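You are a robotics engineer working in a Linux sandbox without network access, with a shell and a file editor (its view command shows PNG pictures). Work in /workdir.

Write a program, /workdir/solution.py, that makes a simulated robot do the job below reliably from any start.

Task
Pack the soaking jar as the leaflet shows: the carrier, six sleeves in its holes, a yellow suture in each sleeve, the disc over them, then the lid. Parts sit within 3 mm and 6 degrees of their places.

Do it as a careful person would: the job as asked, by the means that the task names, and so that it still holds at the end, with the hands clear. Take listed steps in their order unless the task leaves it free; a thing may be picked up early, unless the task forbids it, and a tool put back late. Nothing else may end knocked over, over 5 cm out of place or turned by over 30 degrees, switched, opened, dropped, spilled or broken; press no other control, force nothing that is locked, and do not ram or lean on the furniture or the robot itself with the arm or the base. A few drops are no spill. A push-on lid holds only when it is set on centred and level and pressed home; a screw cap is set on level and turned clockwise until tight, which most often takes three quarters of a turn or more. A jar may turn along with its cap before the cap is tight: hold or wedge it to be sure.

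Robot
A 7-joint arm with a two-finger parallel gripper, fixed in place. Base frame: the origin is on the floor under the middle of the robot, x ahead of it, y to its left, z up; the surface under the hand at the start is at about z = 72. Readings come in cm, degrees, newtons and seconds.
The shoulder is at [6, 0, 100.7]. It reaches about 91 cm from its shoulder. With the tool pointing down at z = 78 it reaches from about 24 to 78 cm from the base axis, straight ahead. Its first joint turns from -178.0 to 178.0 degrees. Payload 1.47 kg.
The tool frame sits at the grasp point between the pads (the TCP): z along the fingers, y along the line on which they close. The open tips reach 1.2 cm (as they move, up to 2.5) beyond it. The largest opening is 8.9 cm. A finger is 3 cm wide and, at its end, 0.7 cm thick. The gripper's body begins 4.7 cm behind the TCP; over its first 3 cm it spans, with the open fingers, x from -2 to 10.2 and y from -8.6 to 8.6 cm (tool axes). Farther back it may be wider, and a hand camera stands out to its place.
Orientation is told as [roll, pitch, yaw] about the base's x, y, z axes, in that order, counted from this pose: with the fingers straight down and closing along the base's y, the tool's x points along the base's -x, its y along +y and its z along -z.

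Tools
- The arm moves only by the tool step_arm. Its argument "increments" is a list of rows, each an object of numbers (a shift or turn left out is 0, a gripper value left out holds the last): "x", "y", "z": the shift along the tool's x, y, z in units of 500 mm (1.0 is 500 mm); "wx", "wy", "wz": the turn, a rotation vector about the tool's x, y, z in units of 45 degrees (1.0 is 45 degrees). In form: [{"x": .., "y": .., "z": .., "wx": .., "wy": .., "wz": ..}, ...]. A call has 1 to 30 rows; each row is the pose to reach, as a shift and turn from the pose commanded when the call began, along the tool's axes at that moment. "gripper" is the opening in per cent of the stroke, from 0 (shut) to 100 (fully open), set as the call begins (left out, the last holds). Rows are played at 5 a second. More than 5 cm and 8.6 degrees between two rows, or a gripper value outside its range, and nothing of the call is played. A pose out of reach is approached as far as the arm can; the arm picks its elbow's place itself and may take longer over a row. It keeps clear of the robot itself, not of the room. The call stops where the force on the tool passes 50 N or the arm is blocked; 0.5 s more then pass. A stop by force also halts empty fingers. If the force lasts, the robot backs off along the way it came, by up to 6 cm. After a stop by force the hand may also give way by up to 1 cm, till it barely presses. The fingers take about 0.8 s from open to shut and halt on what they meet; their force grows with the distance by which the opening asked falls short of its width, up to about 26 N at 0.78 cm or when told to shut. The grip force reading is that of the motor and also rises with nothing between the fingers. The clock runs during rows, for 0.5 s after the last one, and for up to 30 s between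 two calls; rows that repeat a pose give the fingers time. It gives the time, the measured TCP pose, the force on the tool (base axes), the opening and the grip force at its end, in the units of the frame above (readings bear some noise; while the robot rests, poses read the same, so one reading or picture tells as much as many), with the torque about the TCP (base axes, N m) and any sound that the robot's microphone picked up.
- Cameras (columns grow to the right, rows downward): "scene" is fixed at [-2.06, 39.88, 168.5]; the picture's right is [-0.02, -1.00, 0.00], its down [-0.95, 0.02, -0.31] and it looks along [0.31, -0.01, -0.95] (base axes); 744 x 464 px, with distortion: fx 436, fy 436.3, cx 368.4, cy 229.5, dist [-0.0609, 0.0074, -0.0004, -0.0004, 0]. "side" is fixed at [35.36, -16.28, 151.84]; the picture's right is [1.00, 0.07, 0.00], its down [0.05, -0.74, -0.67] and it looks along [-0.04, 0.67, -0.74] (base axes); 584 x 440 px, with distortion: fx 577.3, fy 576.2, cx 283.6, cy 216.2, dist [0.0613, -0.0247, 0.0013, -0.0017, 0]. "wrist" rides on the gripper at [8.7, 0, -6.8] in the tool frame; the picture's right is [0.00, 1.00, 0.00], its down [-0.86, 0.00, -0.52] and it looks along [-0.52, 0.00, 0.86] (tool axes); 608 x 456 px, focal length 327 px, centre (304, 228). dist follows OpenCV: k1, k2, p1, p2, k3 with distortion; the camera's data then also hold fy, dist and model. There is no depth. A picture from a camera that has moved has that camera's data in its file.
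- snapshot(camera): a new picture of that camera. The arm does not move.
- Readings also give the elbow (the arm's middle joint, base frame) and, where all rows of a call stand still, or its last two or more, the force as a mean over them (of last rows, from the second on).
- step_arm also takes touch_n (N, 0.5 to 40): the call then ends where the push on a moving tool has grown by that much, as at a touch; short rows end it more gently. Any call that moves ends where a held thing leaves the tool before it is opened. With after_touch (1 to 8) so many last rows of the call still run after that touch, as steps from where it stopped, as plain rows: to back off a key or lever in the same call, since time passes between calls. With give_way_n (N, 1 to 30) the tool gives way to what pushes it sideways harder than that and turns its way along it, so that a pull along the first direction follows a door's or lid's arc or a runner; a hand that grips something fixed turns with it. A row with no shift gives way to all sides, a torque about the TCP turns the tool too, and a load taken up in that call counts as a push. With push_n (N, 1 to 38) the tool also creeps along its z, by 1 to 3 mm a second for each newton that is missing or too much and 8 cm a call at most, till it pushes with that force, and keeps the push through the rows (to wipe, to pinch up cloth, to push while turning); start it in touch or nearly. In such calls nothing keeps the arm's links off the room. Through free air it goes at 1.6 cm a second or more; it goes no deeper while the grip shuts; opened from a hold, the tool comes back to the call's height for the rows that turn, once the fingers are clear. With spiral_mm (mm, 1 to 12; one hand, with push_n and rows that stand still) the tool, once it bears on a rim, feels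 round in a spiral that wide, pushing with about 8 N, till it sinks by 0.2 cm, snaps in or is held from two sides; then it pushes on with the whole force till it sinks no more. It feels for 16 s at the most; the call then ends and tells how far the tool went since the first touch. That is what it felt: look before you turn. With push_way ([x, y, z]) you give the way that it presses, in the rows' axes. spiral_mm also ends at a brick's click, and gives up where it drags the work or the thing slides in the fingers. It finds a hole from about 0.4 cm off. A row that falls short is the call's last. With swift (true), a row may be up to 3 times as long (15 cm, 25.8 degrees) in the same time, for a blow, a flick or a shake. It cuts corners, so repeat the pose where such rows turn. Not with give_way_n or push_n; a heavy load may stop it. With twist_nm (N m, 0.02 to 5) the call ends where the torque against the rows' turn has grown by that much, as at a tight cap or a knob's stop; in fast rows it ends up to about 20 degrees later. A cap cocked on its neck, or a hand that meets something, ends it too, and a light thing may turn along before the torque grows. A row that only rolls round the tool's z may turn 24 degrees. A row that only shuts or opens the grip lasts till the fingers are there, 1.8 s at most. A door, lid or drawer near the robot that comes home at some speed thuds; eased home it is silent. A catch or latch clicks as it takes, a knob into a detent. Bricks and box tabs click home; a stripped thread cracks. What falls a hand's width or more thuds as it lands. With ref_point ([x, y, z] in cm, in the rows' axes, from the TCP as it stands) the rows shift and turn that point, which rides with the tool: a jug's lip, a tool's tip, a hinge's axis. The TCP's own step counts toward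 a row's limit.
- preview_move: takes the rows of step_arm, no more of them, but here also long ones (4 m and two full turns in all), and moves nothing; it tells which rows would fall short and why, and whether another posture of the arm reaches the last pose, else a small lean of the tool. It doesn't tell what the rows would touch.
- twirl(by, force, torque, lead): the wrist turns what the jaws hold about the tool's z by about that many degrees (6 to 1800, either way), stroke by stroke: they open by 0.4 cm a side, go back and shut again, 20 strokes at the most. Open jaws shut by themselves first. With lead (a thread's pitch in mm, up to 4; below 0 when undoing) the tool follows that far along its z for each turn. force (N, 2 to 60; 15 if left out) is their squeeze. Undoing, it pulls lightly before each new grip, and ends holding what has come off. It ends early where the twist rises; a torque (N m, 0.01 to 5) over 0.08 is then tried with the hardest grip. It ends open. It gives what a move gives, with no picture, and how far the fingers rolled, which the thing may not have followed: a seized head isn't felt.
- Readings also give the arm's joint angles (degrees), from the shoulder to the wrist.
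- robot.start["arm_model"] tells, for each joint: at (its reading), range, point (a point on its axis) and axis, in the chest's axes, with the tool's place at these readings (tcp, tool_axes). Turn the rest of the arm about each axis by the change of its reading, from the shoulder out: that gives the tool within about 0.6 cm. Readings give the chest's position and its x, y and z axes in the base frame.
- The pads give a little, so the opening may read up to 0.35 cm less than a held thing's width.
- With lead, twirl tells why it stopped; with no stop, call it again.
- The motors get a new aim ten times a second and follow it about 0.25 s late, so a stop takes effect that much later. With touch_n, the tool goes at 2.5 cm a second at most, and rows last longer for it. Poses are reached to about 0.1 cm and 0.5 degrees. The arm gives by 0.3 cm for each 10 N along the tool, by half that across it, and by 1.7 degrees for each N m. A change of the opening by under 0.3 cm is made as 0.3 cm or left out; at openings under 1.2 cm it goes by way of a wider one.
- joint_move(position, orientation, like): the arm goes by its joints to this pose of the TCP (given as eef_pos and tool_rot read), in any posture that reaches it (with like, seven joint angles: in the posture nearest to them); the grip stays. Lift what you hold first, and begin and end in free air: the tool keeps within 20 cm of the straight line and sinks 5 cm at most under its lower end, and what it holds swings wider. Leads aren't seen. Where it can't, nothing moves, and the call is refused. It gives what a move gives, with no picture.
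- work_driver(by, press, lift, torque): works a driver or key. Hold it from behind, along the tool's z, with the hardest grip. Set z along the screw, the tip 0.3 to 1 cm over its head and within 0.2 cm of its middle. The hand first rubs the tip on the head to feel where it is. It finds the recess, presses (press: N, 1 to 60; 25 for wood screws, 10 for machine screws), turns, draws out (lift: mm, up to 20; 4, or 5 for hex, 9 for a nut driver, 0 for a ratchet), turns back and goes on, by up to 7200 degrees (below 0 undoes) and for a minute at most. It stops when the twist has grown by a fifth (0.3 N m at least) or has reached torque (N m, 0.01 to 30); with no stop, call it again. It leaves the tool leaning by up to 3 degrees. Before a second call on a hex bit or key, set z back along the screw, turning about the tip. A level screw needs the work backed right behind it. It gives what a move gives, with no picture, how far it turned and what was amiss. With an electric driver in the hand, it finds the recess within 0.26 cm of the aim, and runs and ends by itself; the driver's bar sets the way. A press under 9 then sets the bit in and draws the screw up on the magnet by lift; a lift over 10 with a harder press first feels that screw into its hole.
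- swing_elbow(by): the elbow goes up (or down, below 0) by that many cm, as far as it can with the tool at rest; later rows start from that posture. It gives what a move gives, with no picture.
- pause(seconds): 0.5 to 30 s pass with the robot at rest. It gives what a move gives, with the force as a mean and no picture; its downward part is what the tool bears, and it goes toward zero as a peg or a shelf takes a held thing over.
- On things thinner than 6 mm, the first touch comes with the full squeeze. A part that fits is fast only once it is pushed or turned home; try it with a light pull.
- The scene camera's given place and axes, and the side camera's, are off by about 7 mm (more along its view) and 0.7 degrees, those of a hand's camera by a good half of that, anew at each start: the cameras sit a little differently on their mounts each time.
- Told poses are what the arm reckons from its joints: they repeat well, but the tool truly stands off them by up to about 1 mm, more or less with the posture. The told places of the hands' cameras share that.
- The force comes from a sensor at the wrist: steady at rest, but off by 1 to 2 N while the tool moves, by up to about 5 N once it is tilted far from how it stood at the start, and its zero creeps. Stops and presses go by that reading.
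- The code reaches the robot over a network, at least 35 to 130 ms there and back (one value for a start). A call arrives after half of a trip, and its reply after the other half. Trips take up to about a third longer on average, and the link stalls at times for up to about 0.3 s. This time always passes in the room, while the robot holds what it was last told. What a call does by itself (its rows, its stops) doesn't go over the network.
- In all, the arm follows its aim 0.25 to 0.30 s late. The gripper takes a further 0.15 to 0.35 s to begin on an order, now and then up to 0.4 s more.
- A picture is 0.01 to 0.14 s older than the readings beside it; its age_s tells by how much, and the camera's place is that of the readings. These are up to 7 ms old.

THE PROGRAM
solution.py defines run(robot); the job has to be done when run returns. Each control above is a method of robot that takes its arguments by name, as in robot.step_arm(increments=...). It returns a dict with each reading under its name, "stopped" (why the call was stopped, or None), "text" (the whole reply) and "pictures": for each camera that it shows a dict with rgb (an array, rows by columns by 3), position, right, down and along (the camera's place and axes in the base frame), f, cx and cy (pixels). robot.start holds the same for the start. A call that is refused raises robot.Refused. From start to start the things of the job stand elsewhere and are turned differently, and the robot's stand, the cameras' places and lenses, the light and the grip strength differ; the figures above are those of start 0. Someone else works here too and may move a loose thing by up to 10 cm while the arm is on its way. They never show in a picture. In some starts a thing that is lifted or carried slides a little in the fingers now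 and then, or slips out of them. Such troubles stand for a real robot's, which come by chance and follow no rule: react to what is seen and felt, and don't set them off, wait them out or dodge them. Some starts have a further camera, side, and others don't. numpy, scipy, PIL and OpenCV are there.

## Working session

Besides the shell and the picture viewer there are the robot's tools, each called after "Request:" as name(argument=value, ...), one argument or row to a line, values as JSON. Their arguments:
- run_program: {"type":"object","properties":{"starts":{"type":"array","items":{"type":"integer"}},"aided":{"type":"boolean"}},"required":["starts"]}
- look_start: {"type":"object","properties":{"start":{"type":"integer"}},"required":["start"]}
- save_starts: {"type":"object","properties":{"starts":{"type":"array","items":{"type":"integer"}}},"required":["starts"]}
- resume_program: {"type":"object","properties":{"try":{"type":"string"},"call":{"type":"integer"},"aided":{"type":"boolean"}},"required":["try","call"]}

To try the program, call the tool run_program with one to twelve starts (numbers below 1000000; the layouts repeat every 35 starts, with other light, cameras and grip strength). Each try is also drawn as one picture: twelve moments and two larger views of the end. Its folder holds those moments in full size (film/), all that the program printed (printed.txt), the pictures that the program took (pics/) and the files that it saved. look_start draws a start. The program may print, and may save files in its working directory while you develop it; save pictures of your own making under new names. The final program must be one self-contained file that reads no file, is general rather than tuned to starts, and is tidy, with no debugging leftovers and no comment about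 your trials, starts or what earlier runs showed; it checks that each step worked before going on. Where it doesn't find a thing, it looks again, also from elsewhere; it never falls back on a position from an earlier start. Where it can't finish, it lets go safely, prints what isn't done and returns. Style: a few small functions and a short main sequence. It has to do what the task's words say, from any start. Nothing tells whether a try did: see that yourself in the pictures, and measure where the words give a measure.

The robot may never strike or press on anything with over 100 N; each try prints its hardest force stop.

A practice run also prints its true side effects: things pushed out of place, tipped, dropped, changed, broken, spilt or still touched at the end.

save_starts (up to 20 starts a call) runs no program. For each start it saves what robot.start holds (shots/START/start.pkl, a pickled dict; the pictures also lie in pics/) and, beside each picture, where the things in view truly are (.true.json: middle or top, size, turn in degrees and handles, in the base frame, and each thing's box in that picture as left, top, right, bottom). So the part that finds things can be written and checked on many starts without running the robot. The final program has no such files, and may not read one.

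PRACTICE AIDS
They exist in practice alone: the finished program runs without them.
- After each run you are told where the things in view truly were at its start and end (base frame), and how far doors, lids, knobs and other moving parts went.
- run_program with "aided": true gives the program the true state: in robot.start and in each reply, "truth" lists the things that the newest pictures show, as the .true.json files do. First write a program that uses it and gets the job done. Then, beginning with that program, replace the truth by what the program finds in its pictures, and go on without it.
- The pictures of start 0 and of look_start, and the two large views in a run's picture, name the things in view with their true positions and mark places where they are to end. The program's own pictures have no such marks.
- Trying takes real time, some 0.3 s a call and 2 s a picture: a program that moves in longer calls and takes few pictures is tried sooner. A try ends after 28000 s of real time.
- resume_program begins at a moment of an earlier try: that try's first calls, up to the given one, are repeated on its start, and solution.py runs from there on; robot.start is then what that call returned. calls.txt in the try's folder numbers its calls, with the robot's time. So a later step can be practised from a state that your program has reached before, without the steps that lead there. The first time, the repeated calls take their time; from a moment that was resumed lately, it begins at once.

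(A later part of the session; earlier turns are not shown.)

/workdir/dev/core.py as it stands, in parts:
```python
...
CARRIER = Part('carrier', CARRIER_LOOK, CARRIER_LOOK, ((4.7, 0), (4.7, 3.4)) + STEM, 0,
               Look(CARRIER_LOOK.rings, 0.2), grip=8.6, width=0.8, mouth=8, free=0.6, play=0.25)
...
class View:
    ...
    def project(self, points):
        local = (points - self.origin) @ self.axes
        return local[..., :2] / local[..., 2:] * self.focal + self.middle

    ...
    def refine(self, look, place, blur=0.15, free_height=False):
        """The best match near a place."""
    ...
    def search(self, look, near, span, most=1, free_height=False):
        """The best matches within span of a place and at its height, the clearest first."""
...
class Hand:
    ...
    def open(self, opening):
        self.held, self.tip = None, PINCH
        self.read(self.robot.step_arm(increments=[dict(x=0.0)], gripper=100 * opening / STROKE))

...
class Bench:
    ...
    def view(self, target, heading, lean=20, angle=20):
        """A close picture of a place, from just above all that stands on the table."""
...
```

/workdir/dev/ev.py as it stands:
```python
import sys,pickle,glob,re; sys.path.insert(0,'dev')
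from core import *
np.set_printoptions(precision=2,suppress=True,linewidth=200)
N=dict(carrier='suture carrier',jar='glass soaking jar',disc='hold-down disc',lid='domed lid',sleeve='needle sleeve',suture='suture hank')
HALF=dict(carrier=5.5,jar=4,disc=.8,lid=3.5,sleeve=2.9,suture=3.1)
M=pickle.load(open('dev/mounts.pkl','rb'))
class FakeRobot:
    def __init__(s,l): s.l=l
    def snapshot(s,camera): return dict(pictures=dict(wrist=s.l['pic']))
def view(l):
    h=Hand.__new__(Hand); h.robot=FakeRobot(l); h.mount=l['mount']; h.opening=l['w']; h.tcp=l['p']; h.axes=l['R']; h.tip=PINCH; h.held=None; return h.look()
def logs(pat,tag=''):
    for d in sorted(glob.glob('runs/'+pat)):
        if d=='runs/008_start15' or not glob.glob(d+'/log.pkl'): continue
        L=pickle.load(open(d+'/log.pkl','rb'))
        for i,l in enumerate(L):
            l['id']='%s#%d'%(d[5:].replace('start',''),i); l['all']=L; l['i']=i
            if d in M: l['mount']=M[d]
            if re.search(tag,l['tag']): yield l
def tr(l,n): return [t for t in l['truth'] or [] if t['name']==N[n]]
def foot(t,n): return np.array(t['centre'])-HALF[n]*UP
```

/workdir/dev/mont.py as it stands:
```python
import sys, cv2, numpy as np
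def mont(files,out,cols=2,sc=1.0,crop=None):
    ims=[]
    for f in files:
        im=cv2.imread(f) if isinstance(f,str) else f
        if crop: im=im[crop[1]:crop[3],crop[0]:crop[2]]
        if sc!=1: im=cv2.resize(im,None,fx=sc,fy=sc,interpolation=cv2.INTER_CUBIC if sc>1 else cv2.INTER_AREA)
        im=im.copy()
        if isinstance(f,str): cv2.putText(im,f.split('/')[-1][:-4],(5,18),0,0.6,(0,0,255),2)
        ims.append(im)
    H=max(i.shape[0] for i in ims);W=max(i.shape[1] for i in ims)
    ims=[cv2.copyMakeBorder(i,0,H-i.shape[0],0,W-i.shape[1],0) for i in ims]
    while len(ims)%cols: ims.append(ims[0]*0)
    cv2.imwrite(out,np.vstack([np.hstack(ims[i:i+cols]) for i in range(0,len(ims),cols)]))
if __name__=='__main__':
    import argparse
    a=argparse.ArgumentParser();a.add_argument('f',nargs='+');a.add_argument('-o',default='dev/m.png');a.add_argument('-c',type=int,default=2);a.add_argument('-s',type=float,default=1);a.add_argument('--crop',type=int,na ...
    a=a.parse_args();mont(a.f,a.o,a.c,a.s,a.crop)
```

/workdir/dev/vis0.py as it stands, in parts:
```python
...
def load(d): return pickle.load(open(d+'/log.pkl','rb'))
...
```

Request:
run_program(
  starts=[26,27,28,29,30,31],
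  aided=true,
)

```text
start 26: the program ran to its end; ended at 65 s after 38 calls; force stops 0; side effects: none; picture: runs/017_start26/film.png
truly, at the start (base frame, cm): suture carrier middle [29.6, 41.2, 77.5], turned 32.0 degrees; needle sleeve middle [9.7, 56.9, 75.5], turned -42.0 degrees; needle sleeve middle [12.0, 54.9, 75.5], turned -42.0 degrees; needle sleeve middle [14.2, 52.9, 75.5], turned -42.0 degrees; needle sleeve middle [16.4, 50.9, 75.5], turned -42.0 degrees; needle sleeve middle [18.7, 48.9, 75.5], turned -42.0 degrees; needle sleeve middle [20.9, 46.9, 75.5], turned -42.0 degrees; suture hank middle [40.8, 35.9, 75.7], turned -70.0 degrees; suture hank middle [41.8, 33.1, 75.7], turned -70.0 degrees; suture hank middle [42.8, 30.3, 75.7], turned -70.0 degrees; suture hank middle [43.8, 27.5, 75.7], turned -70.0 degrees; suture hank middle [44.9, 24.6, 75.7], turned -70.0 degrees; suture hank middle [45.9, 21.8, 75.7], turned -70.0 degrees; hold-down disc middle [22.4, 61.1, 72.8], turned 37.0 degrees; glass soaking jar middle [43.3, 50.6, 76.0], turned 27.0 degrees; domed lid middle [60.2, 36.6, 75.5], turned 16.0 degrees
truly, at the end (base frame, cm): suture carrier middle [29.6, 41.2, 77.5], turned 32.0 degrees; needle sleeve middle [9.7, 56.9, 75.5], turned -42.0 degrees; needle sleeve middle [12.0, 54.9, 75.5], turned -42.0 degrees; needle sleeve middle [14.2, 52.9, 75.5], turned -42.0 degrees; needle sleeve middle [16.4, 50.9, 75.5], turned -42.0 degrees; needle sleeve middle [18.7, 48.9, 75.5], turned -42.0 degrees; needle sleeve middle [20.9, 46.9, 75.5], turned -42.0 degrees; suture hank middle [40.8, 35.9, 75.7], turned -70.0 degrees; suture hank middle [41.8, 33.1, 75.7], turned -70.0 degrees; suture hank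 middle [42.8, 30.3, 75.7], turned -70.0 degrees; suture hank middle [43.8, 27.5, 75.7], turned -70.0 degrees; suture hank middle [44.9, 24.6, 75.7], turned -70.0 degrees; suture hank middle [45.9, 21.8, 75.7], turned -70.0 degrees; hold-down disc middle [22.4, 61.1, 72.8], turned 37.0 degrees; glass soaking jar middle [43.3, 50.6, 76.0], turned 27.0 degrees; domed lid middle [60.2, 36.6, 75.5], turned 16.0 degrees
Traceback (most recent call last):
  File "solution.py", line 739, in run
    try: _run(_Robot(robot))
         ~~~~^^^^^^^^^^^^^^^
  File "solution.py", line 747, in _run
    b.calibrate(); b.locate(PARTS); b.jar=b.known[JAR][0].place
    ~~~~~~~~~~~^^
  File "solution.py", line 509, in calibrate
    raise Trouble('cannot calibrate the camera')
<run_path>.Trouble: cannot calibrate the camera

real 63 s, 17 pictures

start 27: the program ran to its end; ended at 226 s after 121 calls; force stops 0; side effects: sj sheath on the floor; picture: runs/017_start27/film.png
truly, at the start (base frame, cm): suture carrier middle [30.5, 46.0, 77.5], turned -114.0 degrees; needle sleeve middle [10.7, 73.8, 75.5], turned -30.0 degrees; needle sleeve middle [13.3, 72.3, 75.5], turned -30.0 degrees; needle sleeve middle [15.9, 70.8, 75.5], turned -30.0 degrees; needle sleeve middle [18.5, 69.2, 75.5], turned -30.0 degrees; needle sleeve middle [21.1, 67.7, 75.5], turned -30.0 degrees; needle sleeve middle [23.7, 66.2, 75.5], turned -30.0 degrees; suture hank middle [38.8, 38.4, 75.7], turned -28.0 degrees; suture hank middle [41.4, 37.0, 75.7], turned -28.0 degrees; suture hank middle [44.1, 35.6, 75.7], turned -28.0 degrees; suture hank middle [46.7, 34.2, 75.7], turned -28.0 degrees; suture hank middle [49.4, 32.8, 75.7], turned -28.0 degrees; suture hank middle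 [52.0, 31.4, 75.7], turned -28.0 degrees; hold-down disc middle [36.0, 74.9, 72.8], turned 170.0 degrees; glass soaking jar middle [42.9, 57.5, 76.0], turned -74.0 degrees; domed lid middle [63.0, 50.2, 75.5], turned 64.0 degrees
truly, at the end (base frame, cm): suture carrier middle [30.5, 46.0, 77.5], turned -114.0 degrees; needle sleeve middle [-55.0, 80.9, 0.4], turned 93.0 degrees; needle sleeve middle [13.3, 72.3, 75.5], turned -8.0 degrees; needle sleeve middle [15.9, 70.7, 75.5], turned -24.0 degrees; needle sleeve middle [18.5, 69.2, 75.5], turned -55.0 degrees; needle sleeve middle [21.1, 67.6, 75.5], turned -31.0 degrees; needle sleeve middle [23.6, 66.1, 75.5], turned -31.0 degrees; suture hank middle [38.8, 38.7, 75.7], turned -29.0 degrees; suture hank middle [41.5, 37.1, 75.7], turned -26.0 degrees; suture hank middle [44.3, 35.9, 75.7], turned -51.0 degrees; suture hank middle [46.9, 34.3, 75.7], turned -15.0 degrees; suture hank middle [49.4, 32.9, 75.7], turned -29.0 degrees; suture hank middle [52.0, 31.5, 75.7], turned -29.0 degrees; hold-down disc middle [36.0, 74.9, 72.8], turned 170.0 degrees; glass soaking jar middle [42.9, 57.5, 76.0], turned -74.0 degrees; domed lid middle [63.0, 50.2, 75.5], turned 64.0 degrees
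 214.3 #25 c111 EVENT straighten 60.40 60.40
needle sleeve (-55.0, 80.9, 0.4) 89 93.0 [-0.3, 1.0]
real 193 s, 30 pictures

start 28: the program ran to its end; ended at 269 s after 136 calls; force stops 0; side effects: none; picture: runs/017_start28/film.png
truly, at the start (base frame, cm): suture carrier middle [32.0, 36.1, 77.5], turned -66.0 degrees; needle sleeve middle [11.7, 54.5, 75.5], turned -49.0 degrees; needle sleeve middle [13.6, 52.3, 75.5], turned -49.0 degrees; needle sleeve middle [15.6, 50.0, 75.5], turned -49.0 degrees; needle sleeve middle [17.6, 47.8, 75.5], turned -49.0 degrees; needle sleeve middle [19.6, 45.5, 75.5], turned -49.0 degrees; needle sleeve middle [21.6, 43.3, 75.5], turned -49.0 degrees; suture hank middle [40.2, 24.4, 75.7], turned -27.0 degrees; suture hank middle [42.9, 23.0, 75.7], turned -27.0 degrees; suture hank middle [45.6, 21.7, 75.7], turned -27.0 degrees; suture hank middle [48.3, 20.3, 75.7], turned -27.0 degrees; suture hank middle [51.0, 19.0, 75.7], turned -27.0 degrees; suture hank middle [53.6, 17.6, 75.7], turned -27.0 degrees; hold-down disc middle [37.4, 58.2, 72.8], turned 163.0 degrees; glass soaking jar middle [48.5, 48.0, 76.0], turned 172.0 degrees; domed lid middle [61.5, 31.2, 75.5], turned -155.0 degrees
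truly, at the end (base frame, cm): suture carrier middle [32.0, 36.1, 77.5], turned -66.0 degrees; needle sleeve middle [11.8, 54.6, 75.5], turned -49.0 degrees; needle sleeve middle [13.8, 52.3, 75.5], turned -27.0 degrees; needle sleeve middle [15.7, 50.2, 75.5], turned -27.0 degrees; needle sleeve middle [17.6, 47.9, 75.5], turned -71.0 degrees; needle sleeve middle [19.6, 45.6, 75.5], turned -71.0 degrees; needle sleeve middle [21.6, 43.3, 75.5], turned -49.0 degrees; suture hank middle [40.0, 24.5, 75.7], turned -27.0 degrees; suture hank middle [42.6, 23.1, 75.7], turned -27.0 degrees; suture hank middle [45.4, 21.8, 75.7], turned -59.0 degrees; suture hank middle [48.0, 20.3, 75.7], turned -27.0 degrees; suture hank middle [50.8, 18.8, 75.7], turned -17.0 degrees; suture hank middle [56.3, 15.7, 72.2], turned 130.0 degrees; hold-down disc middle [37.4, 58.2, 72.8], turned 163.0 degrees; glass soaking jar middle [48.5, 48.0, 76.0], turned 172.0 degrees; domed lid middle [61.5, 31.2, 75.5], turned -155.0 degrees
   4.6 #-1 c3 EVENT travel False -32.70 [-15.31 -12.99   4.22]
 142.1 #17 c70 EVENT travel True 77.20 [ 0.06 -0.05  0.  ]
 146.1 #17 c72 EVENT straighten 92.00 26.80
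 165.9 #17 c81 EVENT travel True 97.10 [-0.1   0.02  0.21]
 249.4 #25 c123 EVENT straighten 48.90 48.90
suture hank (56.3, 15.7, 72.2) 89 130.0 [71.8, 72.5]
real 220 s, 32 pictures

start 29: the program ran to its end; ended at 227 s after 122 calls; force stops 0; side effects: none; picture: runs/017_start29/film.png
truly, at the start (base frame, cm): suture carrier middle [35.7, 47.8, 77.5], turned 30.0 degrees; needle sleeve middle [14.8, 63.4, 75.5], turned -32.0 degrees; needle sleeve middle [17.3, 61.8, 75.5], turned -32.0 degrees; needle sleeve middle [19.9, 60.2, 75.5], turned -32.0 degrees; needle sleeve middle [22.4, 58.7, 75.5], turned -32.0 degrees; needle sleeve middle [25.0, 57.1, 75.5], turned -32.0 degrees; needle sleeve middle [27.5, 55.5, 75.5], turned -32.0 degrees; suture hank middle [46.8, 35.5, 75.7], turned -42.0 degrees; suture hank middle [49.0, 33.5, 75.7], turned -42.0 degrees; suture hank middle [51.2, 31.5, 75.7], turned -42.0 degrees; suture hank middle [53.5, 29.5, 75.7], turned -42.0 degrees; suture hank middle [55.7, 27.5, 75.7], turned -42.0 degrees; suture hank middle [57.9, 25.5, 75.7], turned -42.0 degrees; hold-down disc middle [41.9, 68.2, 72.8], turned -133.0 degrees; glass soaking jar middle [51.7, 60.0, 76.0], turned 12.0 degrees; domed lid middle [63.1, 41.6, 75.5], turned -110.0 degrees
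truly, at the end (base frame, cm): suture carrier middle [40.4, 44.8, 77.5], turned 26.0 degrees; needle sleeve middle [14.8, 63.4, 75.5], turned -9.0 degrees; needle sleeve middle [17.3, 61.8, 75.5], turned -9.0 degrees; needle sleeve middle [19.9, 60.2, 75.5], turned -10.0 degrees; needle sleeve middle [22.4, 58.7, 75.5], turned -32.0 degrees; needle sleeve middle [25.0, 57.1, 75.5], turned -32.0 degrees; needle sleeve middle [27.4, 55.5, 75.5], turned -54.0 degrees; suture hank middle [46.7, 35.4, 75.7], turned -23.0 degrees; suture hank middle [48.9, 33.6, 75.7], turned -42.0 degrees; suture hank middle [51.2, 31.6, 75.7], turned -25.0 degrees; suture hank middle [55.1, 33.4, 72.2], turned -136.0 degrees; suture hank middle [55.6, 27.6, 75.7], turned -42.0 degrees; suture hank middle [57.9, 25.6, 75.7], turned -42.0 degrees; hold-down disc middle [41.9, 68.2, 72.8], turned -133.0 degrees; glass soaking jar middle [51.7, 60.0, 76.0], turned 12.0 degrees; domed lid middle [63.1, 41.6, 75.5], turned -110.0 degrees
suture hank (55.1, 33.4, 72.2) 89 -136.0 [71.8, 72.5]
real 212 s, 32 pictures

start 30: the program ran to its end; ended at 0 s after 0 calls; force stops 0; side effects: none; picture: runs/017_start30/film.png
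truly, at the start (base frame, cm): suture carrier middle [34.6, 51.8, 77.5], turned 42.0 degrees; needle sleeve middle [12.3, 67.3, 75.5], turned -53.0 degrees; needle sleeve middle [14.1, 64.9, 75.5], turned -53.0 degrees; needle sleeve middle [15.9, 62.5, 75.5], turned -53.0 degrees; needle sleeve middle [17.7, 60.1, 75.5], turned -53.0 degrees; needle sleeve middle [19.5, 57.7, 75.5], turned -53.0 degrees; needle sleeve middle [21.3, 55.3, 75.5], turned -53.0 degrees; suture hank middle [39.9, 40.4, 75.7], turned -51.0 degrees; suture hank middle [41.8, 38.1, 75.7], turned -51.0 degrees; suture hank middle [43.7, 35.7, 75.7], turned -51.0 degrees; suture hank middle [45.5, 33.4, 75.7], turned -51.0 degrees; suture hank middle [47.4, 31.1, 75.7], turned -51.0 degrees; suture hank middle [49.3, 28.8, 75.7], turned -51.0 degrees; hold-down disc middle [24.9, 74.3, 72.8], turned -66.0 degrees; glass soaking jar middle [41.6, 65.4, 76.0], turned 143.0 degrees; domed lid middle [53.9, 52.9, 75.5], turned 48.0 degrees
truly, at the end (base frame, cm): suture carrier middle [34.6, 51.8, 77.5], turned 42.0 degrees; needle sleeve middle [12.3, 67.3, 75.5], turned -53.0 degrees; needle sleeve middle [14.1, 64.9, 75.5], turned -53.0 degrees; needle sleeve middle [15.9, 62.5, 75.5], turned -53.0 degrees; needle sleeve middle [17.7, 60.1, 75.5], turned -53.0 degrees; needle sleeve middle [19.5, 57.7, 75.5], turned -53.0 degrees; needle sleeve middle [21.3, 55.3, 75.5], turned -53.0 degrees; suture hank middle [39.9, 40.4, 75.7], turned -51.0 degrees; suture hank middle [41.8, 38.1, 75.7], turned -51.0 degrees; suture hank middle [43.7, 35.7, 75.7], turned -51.0 degrees; suture hank middle [45.5, 33.4, 75.7], turned -51.0 degrees; suture hank middle [47.4, 31.1, 75.7], turned -51.0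 degrees; suture hank middle [49.3, 28.8, 75.7], turned -51.0 degrees; hold-down disc middle [24.9, 74.3, 72.8], turned -66.0 degrees; glass soaking jar middle [41.6, 65.4, 76.0], turned 143.0 degrees; domed lid middle [53.9, 52.9, 75.5], turned 48.0 degrees
hand; rng=np.random.default_rng(int(robot.start['eef_pos'][0]*100))
                                  ~~~~~~~~~~~~~~~~~~~~~^^^^^^^^^^^^^^^^^^^^^^^^^^^^^^^^^^^^
  File "numpy/random/_generator.pyx", line 5082, in numpy.random._generator.default_rng
  File "numpy/random/_pcg64.pyx", line 123, in numpy.random._pcg64.PCG64.__init__
  File "numpy/random/bit_generator.pyx", line 535, in numpy.random.bit_generator.BitGenerator.__init__
  File "numpy/random/bit_generator.pyx", line 315, in numpy.random.bit_generator.SeedSequence.__init__
  File "numpy/random/bit_generator.pyx", line 389, in numpy.random.bit_generator.SeedSequence.get_assembled_entropy
  File "numpy/random/bit_generator.pyx", line 140, in numpy.random.bit_generator._coerce_to_uint32_array
  File "numpy/random/bit_generator.pyx", line 70, in numpy.random.bit_generator._int_to_uint32_array
ValueError: expected non-negative integer

real 0 s, 0 pictures

start 31: the program ran to its end; ended at 275 s after 135 calls; force stops 0; side effects: sj hank on the floor; picture: runs/017_start31/film.png
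truly, at the start (base frame, cm): suture carrier middle [21.7, 48.1, 77.5], turned -31.0 degrees; needle sleeve middle [-0.4, 64.1, 75.5], turned -38.0 degrees; needle sleeve middle [2.0, 62.2, 75.5], turned -38.0 degrees; needle sleeve middle [4.3, 60.4, 75.5], turned -38.0 degrees; needle sleeve middle [6.7, 58.6, 75.5], turned -38.0 degrees; needle sleeve middle [9.1, 56.8, 75.5], turned -38.0 degrees; needle sleeve middle [11.5, 54.9, 75.5], turned -38.0 degrees; suture hank middle [29.6, 37.0, 75.7], turned -42.0 degrees; suture hank middle [31.9, 35.0, 75.7], turned -42.0 degrees; suture hank middle [34.1, 33.0, 75.7], turned -42.0 degrees; suture hank middle [36.3, 31.0, 75.7], turned -42.0 degrees; suture hank middle [38.5, 29.0, 75.7], turned -42.0 degrees; suture hank middle [40.8, 26.9, 75.7], turned -42.0 degrees; hold-down disc middle [22.5, 75.5, 72.8], turned 156.0 degrees; glass soaking jar middle [37.5, 55.9, 76.0], turned -97.0 degrees; domed lid middle [49.3, 39.5, 75.5], turned -146.0 degrees
truly, at the end (base frame, cm): suture carrier middle [21.7, 48.1, 77.5], turned -31.0 degrees; needle sleeve middle [-0.4, 64.1, 75.5], turned -38.0 degrees; needle sleeve middle [1.9, 62.2, 75.5], turned -8.0 degrees; needle sleeve middle [4.3, 60.4, 75.5], turned -38.0 degrees; needle sleeve middle [6.7, 58.6, 75.5], turned -13.0 degrees; needle sleeve middle [9.1, 56.7, 75.5], turned -20.0 degrees; needle sleeve middle [11.4, 54.9, 75.5], turned -65.0 degrees; suture hank middle [29.6, 37.0, 75.7], turned -42.0 degrees; suture hank middle [31.8, 35.0, 75.7], turned -42.0 degrees; suture hank middle [40.7, 37.7, 72.2], turned -85.0 degrees; suture hank middle [47.0, 37.1, 0.2], turned -77.0 degrees; suture hank middle [38.4, 29.0, 75.7], turned -65.0 degrees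; suture hank middle [40.7, 26.9, 75.7], turned -42.0 degrees; hold-down disc middle [22.5, 75.5, 72.8], turned 156.0 degrees; glass soaking jar middle [37.5, 55.9, 76.0], turned -97.0 degrees; domed lid middle [49.3, 39.5, 75.5], turned -146.0 degrees
  39.7 #9 c22 EVENT travel True -94.30 [0.06 0.02 0.17]
 159.7 #18 c75 EVENT travel True -92.50 [-0.02 -0.   -0.01]
 183.9 #18 c84 EVENT travel True 109.20 [-0.01  0.   -0.04]
 214.1 #19 c98 EVENT travel True -105.40 [ 0.03 -0.03 -0.03]
 253.5 #25 c121 EVENT straighten 60.00 60.00
suture hank (40.7, 37.7, 72.2) 89 -85.0 [71.8, 72.5]
suture hank (47.0, 37.1, 0.2) 89 -77.0 [-0.2, 0.5]
real 243 s, 32 pictures
```

```bash
cd /workdir; cut -c1-120 runs/017_start26/out.txt | head; cut -c1-110 runs/017_start26/joints.txt | head -12; echo 28; head -5 runs/017_start28/joints.txt | cut -c1-110;  grep -E "^c(6[6-9]|7[0-9]|8[0-3]|12[1-4]) " runs/017_start28/joints.txt | cut -c1-110; grep -E "#17|#16" runs/017_start28/out.txt | cut -c1-100; echo 31; grep -E "^c(1[6-9]|2[0-5]) " runs/017_start31/joints.txt | cut -c1-110; python3 - <<'E'
import pickle
d=pickle.load(open('/workdir/shots/28/start.pkl','rb'))
print(d['eef_pos'],d['joint angles']); print(d['arm_model'])
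E
```

```text
  11.9 #3 c8 survey carrier [0.85]
  31.3 #8 c19 survey carrier [0.84]
  44.8 #10 c25 straighten -45.40 17.40
  52.5 #13 c31 survey carrier [0.85]
  56.1 #13 c32 straighten 46.20 24.50
c1 step_arm [31.8, 21.6, -38.5, 91.0, 44.7, 80.7, -109.3] [20.22, 4.89, 126.4] [61.63, 12.16, 100.72] [-0.2, 0
c3 step_arm [46.8, 20.0, -29.4, 91.3, 41.5, 78.5, -107.1] [17.7, 8.71, 126.69] [53.06, 32.21, 100.65] [0.0, -0
c5 step_arm [61.4, 18.7, -20.4, 91.6, 38.5, 77.3, -106.0] [14.3, 11.51, 126.89] [37.52, 47.34, 100.69] [0.0, 0
c7 step_arm [75.3, 18.1, -10.6, 91.9, 35.7, 75.5, -104.1] [10.49, 13.31, 126.89] [17.55, 55.84, 100.63] [0.0, 
c9 step_arm [72.8, 5.8, -11.4, 125.5, 6.7, 53.2, -138.1] [9.38, 7.41, 129.3] [26.0, 40.02, 87.47] [0.0, 0.0, -
c11 step_arm [72.0, 0.4, -10.6, 119.4, 4.8, 64.5, -136.2] [8.6, 4.81, 129.99] [26.02, 40.09, 94.55] [0.1, 0.0,
c12 step_arm [33.7, 22.0, -41.2, 91.3, 45.6, 81.1, -109.6] [20.11, 5.21, 126.4] [61.53, 12.0, 100.7] [-0.1, 0.
c14 step_arm [48.5, 20.1, -31.4, 91.6, 42.2, 78.8, -107.8] [17.49, 8.89, 126.68] [52.94, 32.19, 100.66] [-0.2,
c16 step_arm [62.9, 18.7, -22.1, 91.9, 38.9, 77.1, -106.2] [14.1, 11.58, 126.91] [37.55, 47.33, 100.66] [0.0, 
c18 step_arm [76.8, 18.5, -12.3, 91.3, 35.9, 76.2, -104.1] [10.3, 13.48, 126.9] [17.53, 55.83, 100.64] [0.0, -
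c20 step_arm [74.5, 5.9, -13.0, 125.7, 7.3, 52.8, -138.4] [9.31, 7.48, 129.3] [25.94, 40.13, 87.28] [-0.3, -0.
c22 step_arm [73.6, 0.4, -12.2, 119.5, 5.1, 64.4, -136.1] [8.59, 4.77, 130.0] [25.97, 40.15, 94.58] [0.1, 0.0,
28
c1 step_arm [143.0, -98.6, -32.7, 107.6, -77.6, 154.5, -175.2] [31.4, -15.5, 100.7] [44.97, 2.82, 104.76] [-0.
c2 step_arm [143.0, -98.6, -32.7, 107.6, -77.5, 154.5, -175.2] [31.42, -15.57, 100.7] [44.96, 2.79, 104.79] [-
c3 step_arm [143.0, -98.6, -32.7, 107.6, -77.5, 154.5, -175.2] [31.42, -15.57, 100.7] [44.96, 2.79, 104.79] [-
c4 joint_move [0.2, 16.6, 3.4, 98.6, 7.0, 62.7, -74.7] [19.4, 0.39, 127.31] [62.03, 5.67, 95.56] [0.4, 0.6, 0.
c5 step_arm [-4.9, 17.6, 11.5, 92.8, 28.9, 72.6, -100.4] [19.78, -0.1, 127.1] [60.49, 16.17, 100.74] [0.7, 0.4
c66 step_arm [45.2, 1.4, 38.0, 127.0, -24.6, 38.9, 61.4] [7.1, 5.69, 129.9] [15.87, 50.25, 93.19] [0.6, 0.6, 0
c67 step_arm [62.4, 21.3, 36.8, 110.7, -38.4, 60.6, 117.6] [10.0, 14.38, 126.51] [7.72, 52.28, 87.45] [0.4, 0.
c69 step_arm [62.4, 21.3, 36.8, 110.7, -38.4, 60.6, 117.6] [9.99, 14.31, 126.51] [7.73, 52.28, 87.46] [0.4, 0.
c70 step_arm [-2.9, 40.7, 77.2, 132.9, -37.3, 19.8, -24.6] [26.2, 4.1, 122.18] [13.9, 52.01, 87.44] [0.8, 0.1,
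c71 step_arm [-12.4, 40.2, 92.0, 130.2, -32.0, 30.2, -25.0] [25.5, 1.1, 123.19] [13.88, 52.02, 94.59] [1.0, 0.
c72 joint_move [45.9, 15.2, 26.8, 107.2, 30.9, 57.0, -96.7] [12.8, 10.4, 127.8] [14.42, 55.22, 95.72] [0.6, -0
c73 step_arm [48.3, 9.3, 29.7, 131.4, 49.3, 24.2, -87.8] [10.21, 8.61, 128.9] [13.83, 52.06, 87.32] [0.9, 0.2,
c74 step_arm [47.5, 17.6, 32.0, 131.3, 55.1, 16.7, -96.3] [12.81, 11.51, 127.3] [13.84, 52.0, 82.19] [0.8, 0.1
c75 step_arm [46.4, 21.5, 33.8, 130.7, 58.2, 13.3, -101.1] [14.09, 12.7, 126.4] [13.89, 52.07, 80.19] [0.8, 0.
c76 step_arm [47.0, 21.6, 33.2, 130.5, 57.1, 13.7, -99.7] [14.0, 12.79, 126.29] [13.8, 52.1, 80.12] [1.1, 0.1,
c77 step_arm [46.4, 21.5, 33.8, 130.7, 58.1, 13.3, -101.0] [14.09, 12.7, 126.4] [13.88, 52.05, 80.21] [0.8, 0.
c78 step_arm [46.4, 21.5, 33.8, 130.7, 58.1, 13.3, -101.0] [14.09, 12.7, 126.4] [13.88, 52.05, 80.21] [0.8, 0.
c79 step_arm [46.6, 11.0, 31.0, 131.3, 50.6, 23.3, -90.4] [10.89, 9.11, 128.61] [14.22, 52.03, 86.39] [0.8, 0.
c80 step_arm [45.9, 4.0, 30.1, 130.2, 46.2, 30.6, -83.6] [8.69, 6.62, 129.59] [14.17, 52.02, 91.38] [0.7, 0.2,
c81 step_arm [-66.1, -15.2, 97.1, 135.0, -4.7, 33.3, 65.7] [7.42, 9.7, 128.78] [48.3, 20.85, 87.69] [0.1, 0.4,
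c82 step_arm [-42.7, -16.6, 72.3, 130.0, -2.1, 44.6, 61.1] [4.42, 8.31, 129.2] [48.3, 20.84, 94.66] [0.1, 0.4,
c83 joint_move [45.9, 14.7, -14.2, 103.5, -18.7, 58.7, 85.3] [15.52, 8.01, 127.82] [56.24, 24.76, 95.68] [0.0,
c122 step_arm [86.1, 24.5, 48.9, 90.5, -49.0, 83.5, 111.3] [3.1, 15.51, 125.91] [-16.34, 52.4, 100.75] [0.7, 1
c124 step_arm [70.9, 21.6, 39.4, 91.3, -45.1, 80.4, 109.3] [7.6, 14.9, 126.41] [4.9, 56.95, 100.69] [0.5, 0.9,
 119.5 #16 c59 take sleeve <0.99 [15.57 50.1  72.6 ] -0.8> [-0.   -0.06  0.  ]
 119.5 #16 c59 plan [ 0.4  39.19 21.  ]
 128.2 #16 c63 at sleeve None [-0.03  0.01 -0.  ]
 129.6 #16 c64 gripped sleeve 0.88
 132.9 #16 c66 drop sleeve 7.97
 132.9 #16 c66 plan [ 0.45  1.78 21.  ]
 135.5 #17 c68 take sleeve <0.98 [13.62 52.4  72.6 ] -1.0> [ 0.04 -0.02  0.  ]
 135.5 #17 c68 plan [  0.37 121.73  33.  ]
 142.1 #17 c70 EVENT travel True 77.20 [ 0.06 -0.05  0.  ]
 146.1 #17 c72 EVENT straighten 92.00 26.80
 155.5 #17 c77 at sleeve None [0.05 0.01 0.06]
 157.0 #17 c78 gripped sleeve 0.88
 160.0 #17 c80 drop sleeve 6.24
 160.0 #17 c80 plan [  0.47 -29.28  21.  ]
 165.9 #17 c81 EVENT travel True 97.10 [-0.1   0.02  0.21]
 170.3 #17 c83 straighten 72.30 -14.20
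31
c17 step_arm [118.6, 23.3, -29.6, 107.2, -14.3, 61.5, 116.4] [0.7, 15.12, 125.8] [12.3, 51.02, 87.46] [-0.4, 0
c19 step_arm [104.7, 19.5, -33.8, 111.1, 8.1, 56.9, 130.9] [5.31, 14.21, 126.88] [21.57, 48.6, 87.36] [-0.4, 0
c21 step_arm [105.0, 14.1, -34.3, 105.1, 4.2, 67.2, 133.1] [5.89, 11.7, 128.09] [21.53, 48.6, 94.53] [-0.2, 0.
c22 step_arm [129.9, -51.6, -94.3, 92.4, -23.5, 71.1, -66.4] [24.89, -14.51, 118.61] [59.82, 18.81, 100.84] [-
c23 joint_move [-9.9, 14.8, 20.6, 106.3, 30.1, 58.0, -95.6] [18.4, -0.3, 127.78] [58.79, 18.39, 95.72] [-0.3, 
c24 step_arm [-10.1, 18.3, 21.1, 93.2, 25.8, 71.2, -98.3] [20.02, -0.61, 127.02] [59.66, 18.8, 100.63] [-0.3, 
[39.17, -0.79, 106.06] [53.4, -40.4, -38.8, 127.2, -24.0, 86.6, -156.5]
{'at': [53.43, -40.35, -38.78, 127.22, -23.96, 86.63, -156.48], 'range': [[-175.0, 175.0], [-116.0, 118.0], [-175.0, 175.0], [-3.0, 181.0], [-175.0, 175.0], [-95.0, 178.0], [-175.0, 175.0]], 'point': [[6.0, 0.0, 0.0], [6.0, 0.0, 0.0], [-5.3, -15.24, 22.33], [-0.8, -14.69, 24.98], [32.2, -3.8, 30.03], [32.2, -3.8, 30.03], [39.17, -0.78, 20.33]], 'axis': [[0.0, 0.0, 1.0], [-0.8032, 0.5957, 0.0], [-0.3857, -0.52, 0.7621], [-0.3417, 0.8478, 0.4056], [0.9158, 0.3973, -0.059], [-0.398, 0.9174, 0.0002], [-0.0002, 0.0001, -1.0]], 'slides': [False, False, False, False, False, False, False], 'tcp': [39.17, -0.78, 5.35], 'tool_axes': [[-1.0, 0.0012, 0.0002], [0.0012, 1.0, 0.0001], [-0.0002, 0.0001, -1.0]]}
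```

```bash
cd /workdir; cat > dev/t9.py <<'E'
from ev import *
from mont import mont
import core; core.trace=lambda *a:None
ims=[]
for l in list(logs('017_start26'))[:6]:
    v=view(l); im=l['pic']['rgb'][:,:,::-1].copy(); im[np.isnan(v.channels['grey'])]//=2; ims.append(cv2.resize(im,None,fx=.8,fy=.8))
    if l['i']==4:
        for fh in (0,1): print([(round(float(s.clarity),2),s.place) for s in v.search(CARRIER.near,np.array([29.6,41.2,72]),12,3,free_height=fh)])
        print(v.refine(CARRIER.near,np.array([29.6,41.2,72]),.3,True))
mont(ims,'dev/m.png',3)
E
python3 dev/t9.py; grep -h mount runs/01[357]_*/out.txt | cut -c1-90 | awk '{$1="";$2="";print}' | paste - - ; python3 - <<'E'
import pickle,numpy as np
print([(np.round(d['eef_pos']).astype(int).tolist(),int(d['joint angles'][6])) for s in range(35) for d in [pickle.load(open(f'/workdir/shots/{s}/start.pkl','rb'))]])
E
```

```text
[(0.14, array([41.14, 49.65, 72.  ])), (0.14, array([40.59, 47.81, 72.  ])), (0.06, array([28.86, 41.24, 72.  ]))]
[(0.14, array([28.61, 41.26, 72.68])), (0.13, array([41.22, 48.02, 71.31])), (0.13, array([41.46, 49.84, 71.71]))]
Sighting(clarity=np.float32(0.85291016), place=array([28.97, 41.39, 73.54]), yaw=np.float64(33.00881786489355))
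  c21 mount [-0.48 -0.26 -0.43 0. -0.1 -0.06] 0.09	  c21 mount [-0.16 0.31 0.26 0.26 -0.22 -0.22] 0.11
  c18 mount [ 0.36 0.36 0.2 -0.18 -0.02 0. ] 0.12	  c21 mount [ 0.03 -0.09 -0.35 -0.05 -0.14 0.5 ] 0.09
  c19 mount [ 0.04 0.26 -0.16 0.5 -0.31 0.02] 0.13	  c18 mount [ 0.35 0.03 -0.28 0.33 -0.07 0.12] 0.08
  c21 mount [-0.34 -0.24 -0.05 -0.49 -0.19 -0.19] 0.15	  c21 mount [ 0.03 -0.03 0.13 0.09 -0.79 0.12] 0.14
  c21 mount [ 0.04 -0.23 0.19 0.23 -0.24 -0.27] 0.12	  c18 mount [-0.07 0.08 0.59 0.14 0.31 -0.13] 0.13
  c24 mount [ 0.41 0.08 -0.14 0.1 0.13 -0.37] 0.19	  c21 mount [ 0.19 0.46 0.15 0.31 -0.95 -0.41] 0.26
  c21 mount [ 0.03 0.37 0.16 0.35 -0.24 -0.19] 0.21	  c21 mount [ 0.16 -0.2 -0.48 0.17 0.02 -0.1 ] 0.12
  c21 mount [-0.35 0.28 0.19 -0. -0.3 -0.05] 0.12	  c24 mount [ 0.06 0.16 0.36 0.08 -0.41 -0.11] 0.12
  c21 mount [-0.1 -0.24 -0.25 -0.61 0.33 0.43] 0.18	  c22 mount [ 0.16 0.12 -0.36 -0.24 -0.06 -0.1 ] 0.12
  c26 mount [-0.63 0.25 0.07 0.11 0.42 0.27] 0.09	  c21 mount [-0.11 0.19 0.33 0.06 0.18 -0.27] 0.12
  c20 mount [-0.38 0.21 -0.52 -0.17 0.26 0.48] 0.12	
[([28, 41, 108], -118), ([44, 30, 105], -142), ([9, 47, 103], -93), ([16, 34, 102], -107), ([9, 48, 102], -93), ([2, 42, 102], -84), ([28, 24, 101], -133), ([22, 33, 107], -115), ([32, 43, 102], -121), ([19, 48, 98], -105), ([36, 15, 105], -137), ([13, 37, 106], -100), ([40, 8, 104], -143), ([16, 43, 98], -103), ([22, 45, 107], -109), ([5, 49, 102], -88), ([47, 5, 107], -146), ([19, 49, 105], -105), ([42, 29, 103], -140), ([24, 42, 106], -112), ([27, 42, 98], -116), ([7, 37, 106], -91), ([26, 28, 103], -126), ([45, 11, 101], -133), ([44, 13, 99], -134), ([18, 38, 104], -106), ([18, 33, 102], -109), ([8, 46, 106], -92), ([39, -1, 106], -156), ([34, 13, 99], -139), ([-1, 40, 105], -80), ([41, 21, 104], -143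), ([41, 32, 102], -137), ([2, 46, 100], -85), ([11, 36, 99], -98)]
```

View /workdir/dev/m.png

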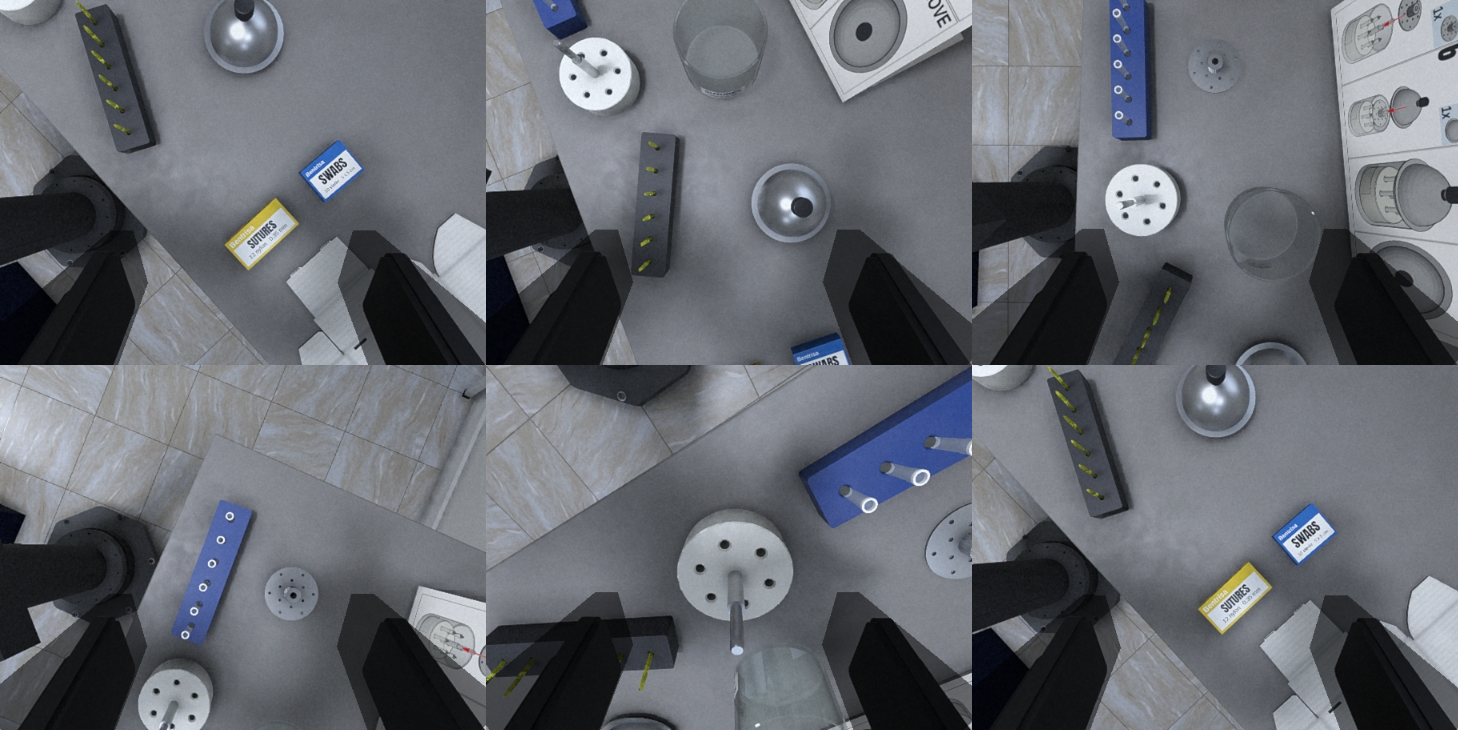

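```bash
cd /workdir; cat > dev/t9.py <<'E'
from ev import *
from mont import mont
import core; core.trace=lambda *a:None
ims=[]
for l in list(logs('017_start*','lying')):
    v=view(l); c=[n for n in l['notes'] if n[0]=='lying'][0][2]
    t=[t for t in tr(l,'suture') if np.allclose(t['centre'],c,atol=.2)]; print(l['id'],t)
    q=v.project(np.array(c)).astype(int); im=l['pic']['rgb'][:,:,::-1][q[1]-60:q[1]+60,q[0]-60:q[0]+60]
    ims.append(cv2.resize(im,None,fx=4,fy=4,interpolation=cv2.INTER_CUBIC))
mont(ims,'dev/m.png',3)
E
python3 dev/t9.py
```

```text
017_28#30 [{'name': 'suture hank', 'centre': [56.3, 15.7, 72.2], 'size': [0.5, 0.5, 6.2], 'yaw': 130.0, 'tilt': 89, 'foot_top_z': [71.8, 72.5]}]
017_28#31 [{'name': 'suture hank', 'centre': [56.3, 15.7, 72.2], 'size': [0.5, 0.5, 6.2], 'yaw': 130.0, 'tilt': 89, 'foot_top_z': [71.8, 72.5]}]
017_29#30 [{'name': 'suture hank', 'centre': [55.1, 33.4, 72.2], 'size': [0.5, 0.5, 6.2], 'yaw': -136.0, 'tilt': 89, 'foot_top_z': [71.8, 72.5]}]
017_29#31 [{'name': 'suture hank', 'centre': [55.1, 33.4, 72.2], 'size': [0.5, 0.5, 6.2], 'yaw': -136.0, 'tilt': 89, 'foot_top_z': [71.8, 72.5]}]
017_31#30 [{'name': 'suture hank', 'centre': [40.7, 37.7, 72.2], 'size': [0.5, 0.5, 6.2], 'yaw': -85.0, 'tilt': 89, 'foot_top_z': [71.8, 72.5]}]
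017_31#31 [{'name': 'suture hank', 'centre': [40.7, 37.7, 72.2], 'size': [0.5, 0.5, 6.2], 'yaw': -85.0, 'tilt': 89, 'foot_top_z': [71.8, 72.5]}]
```

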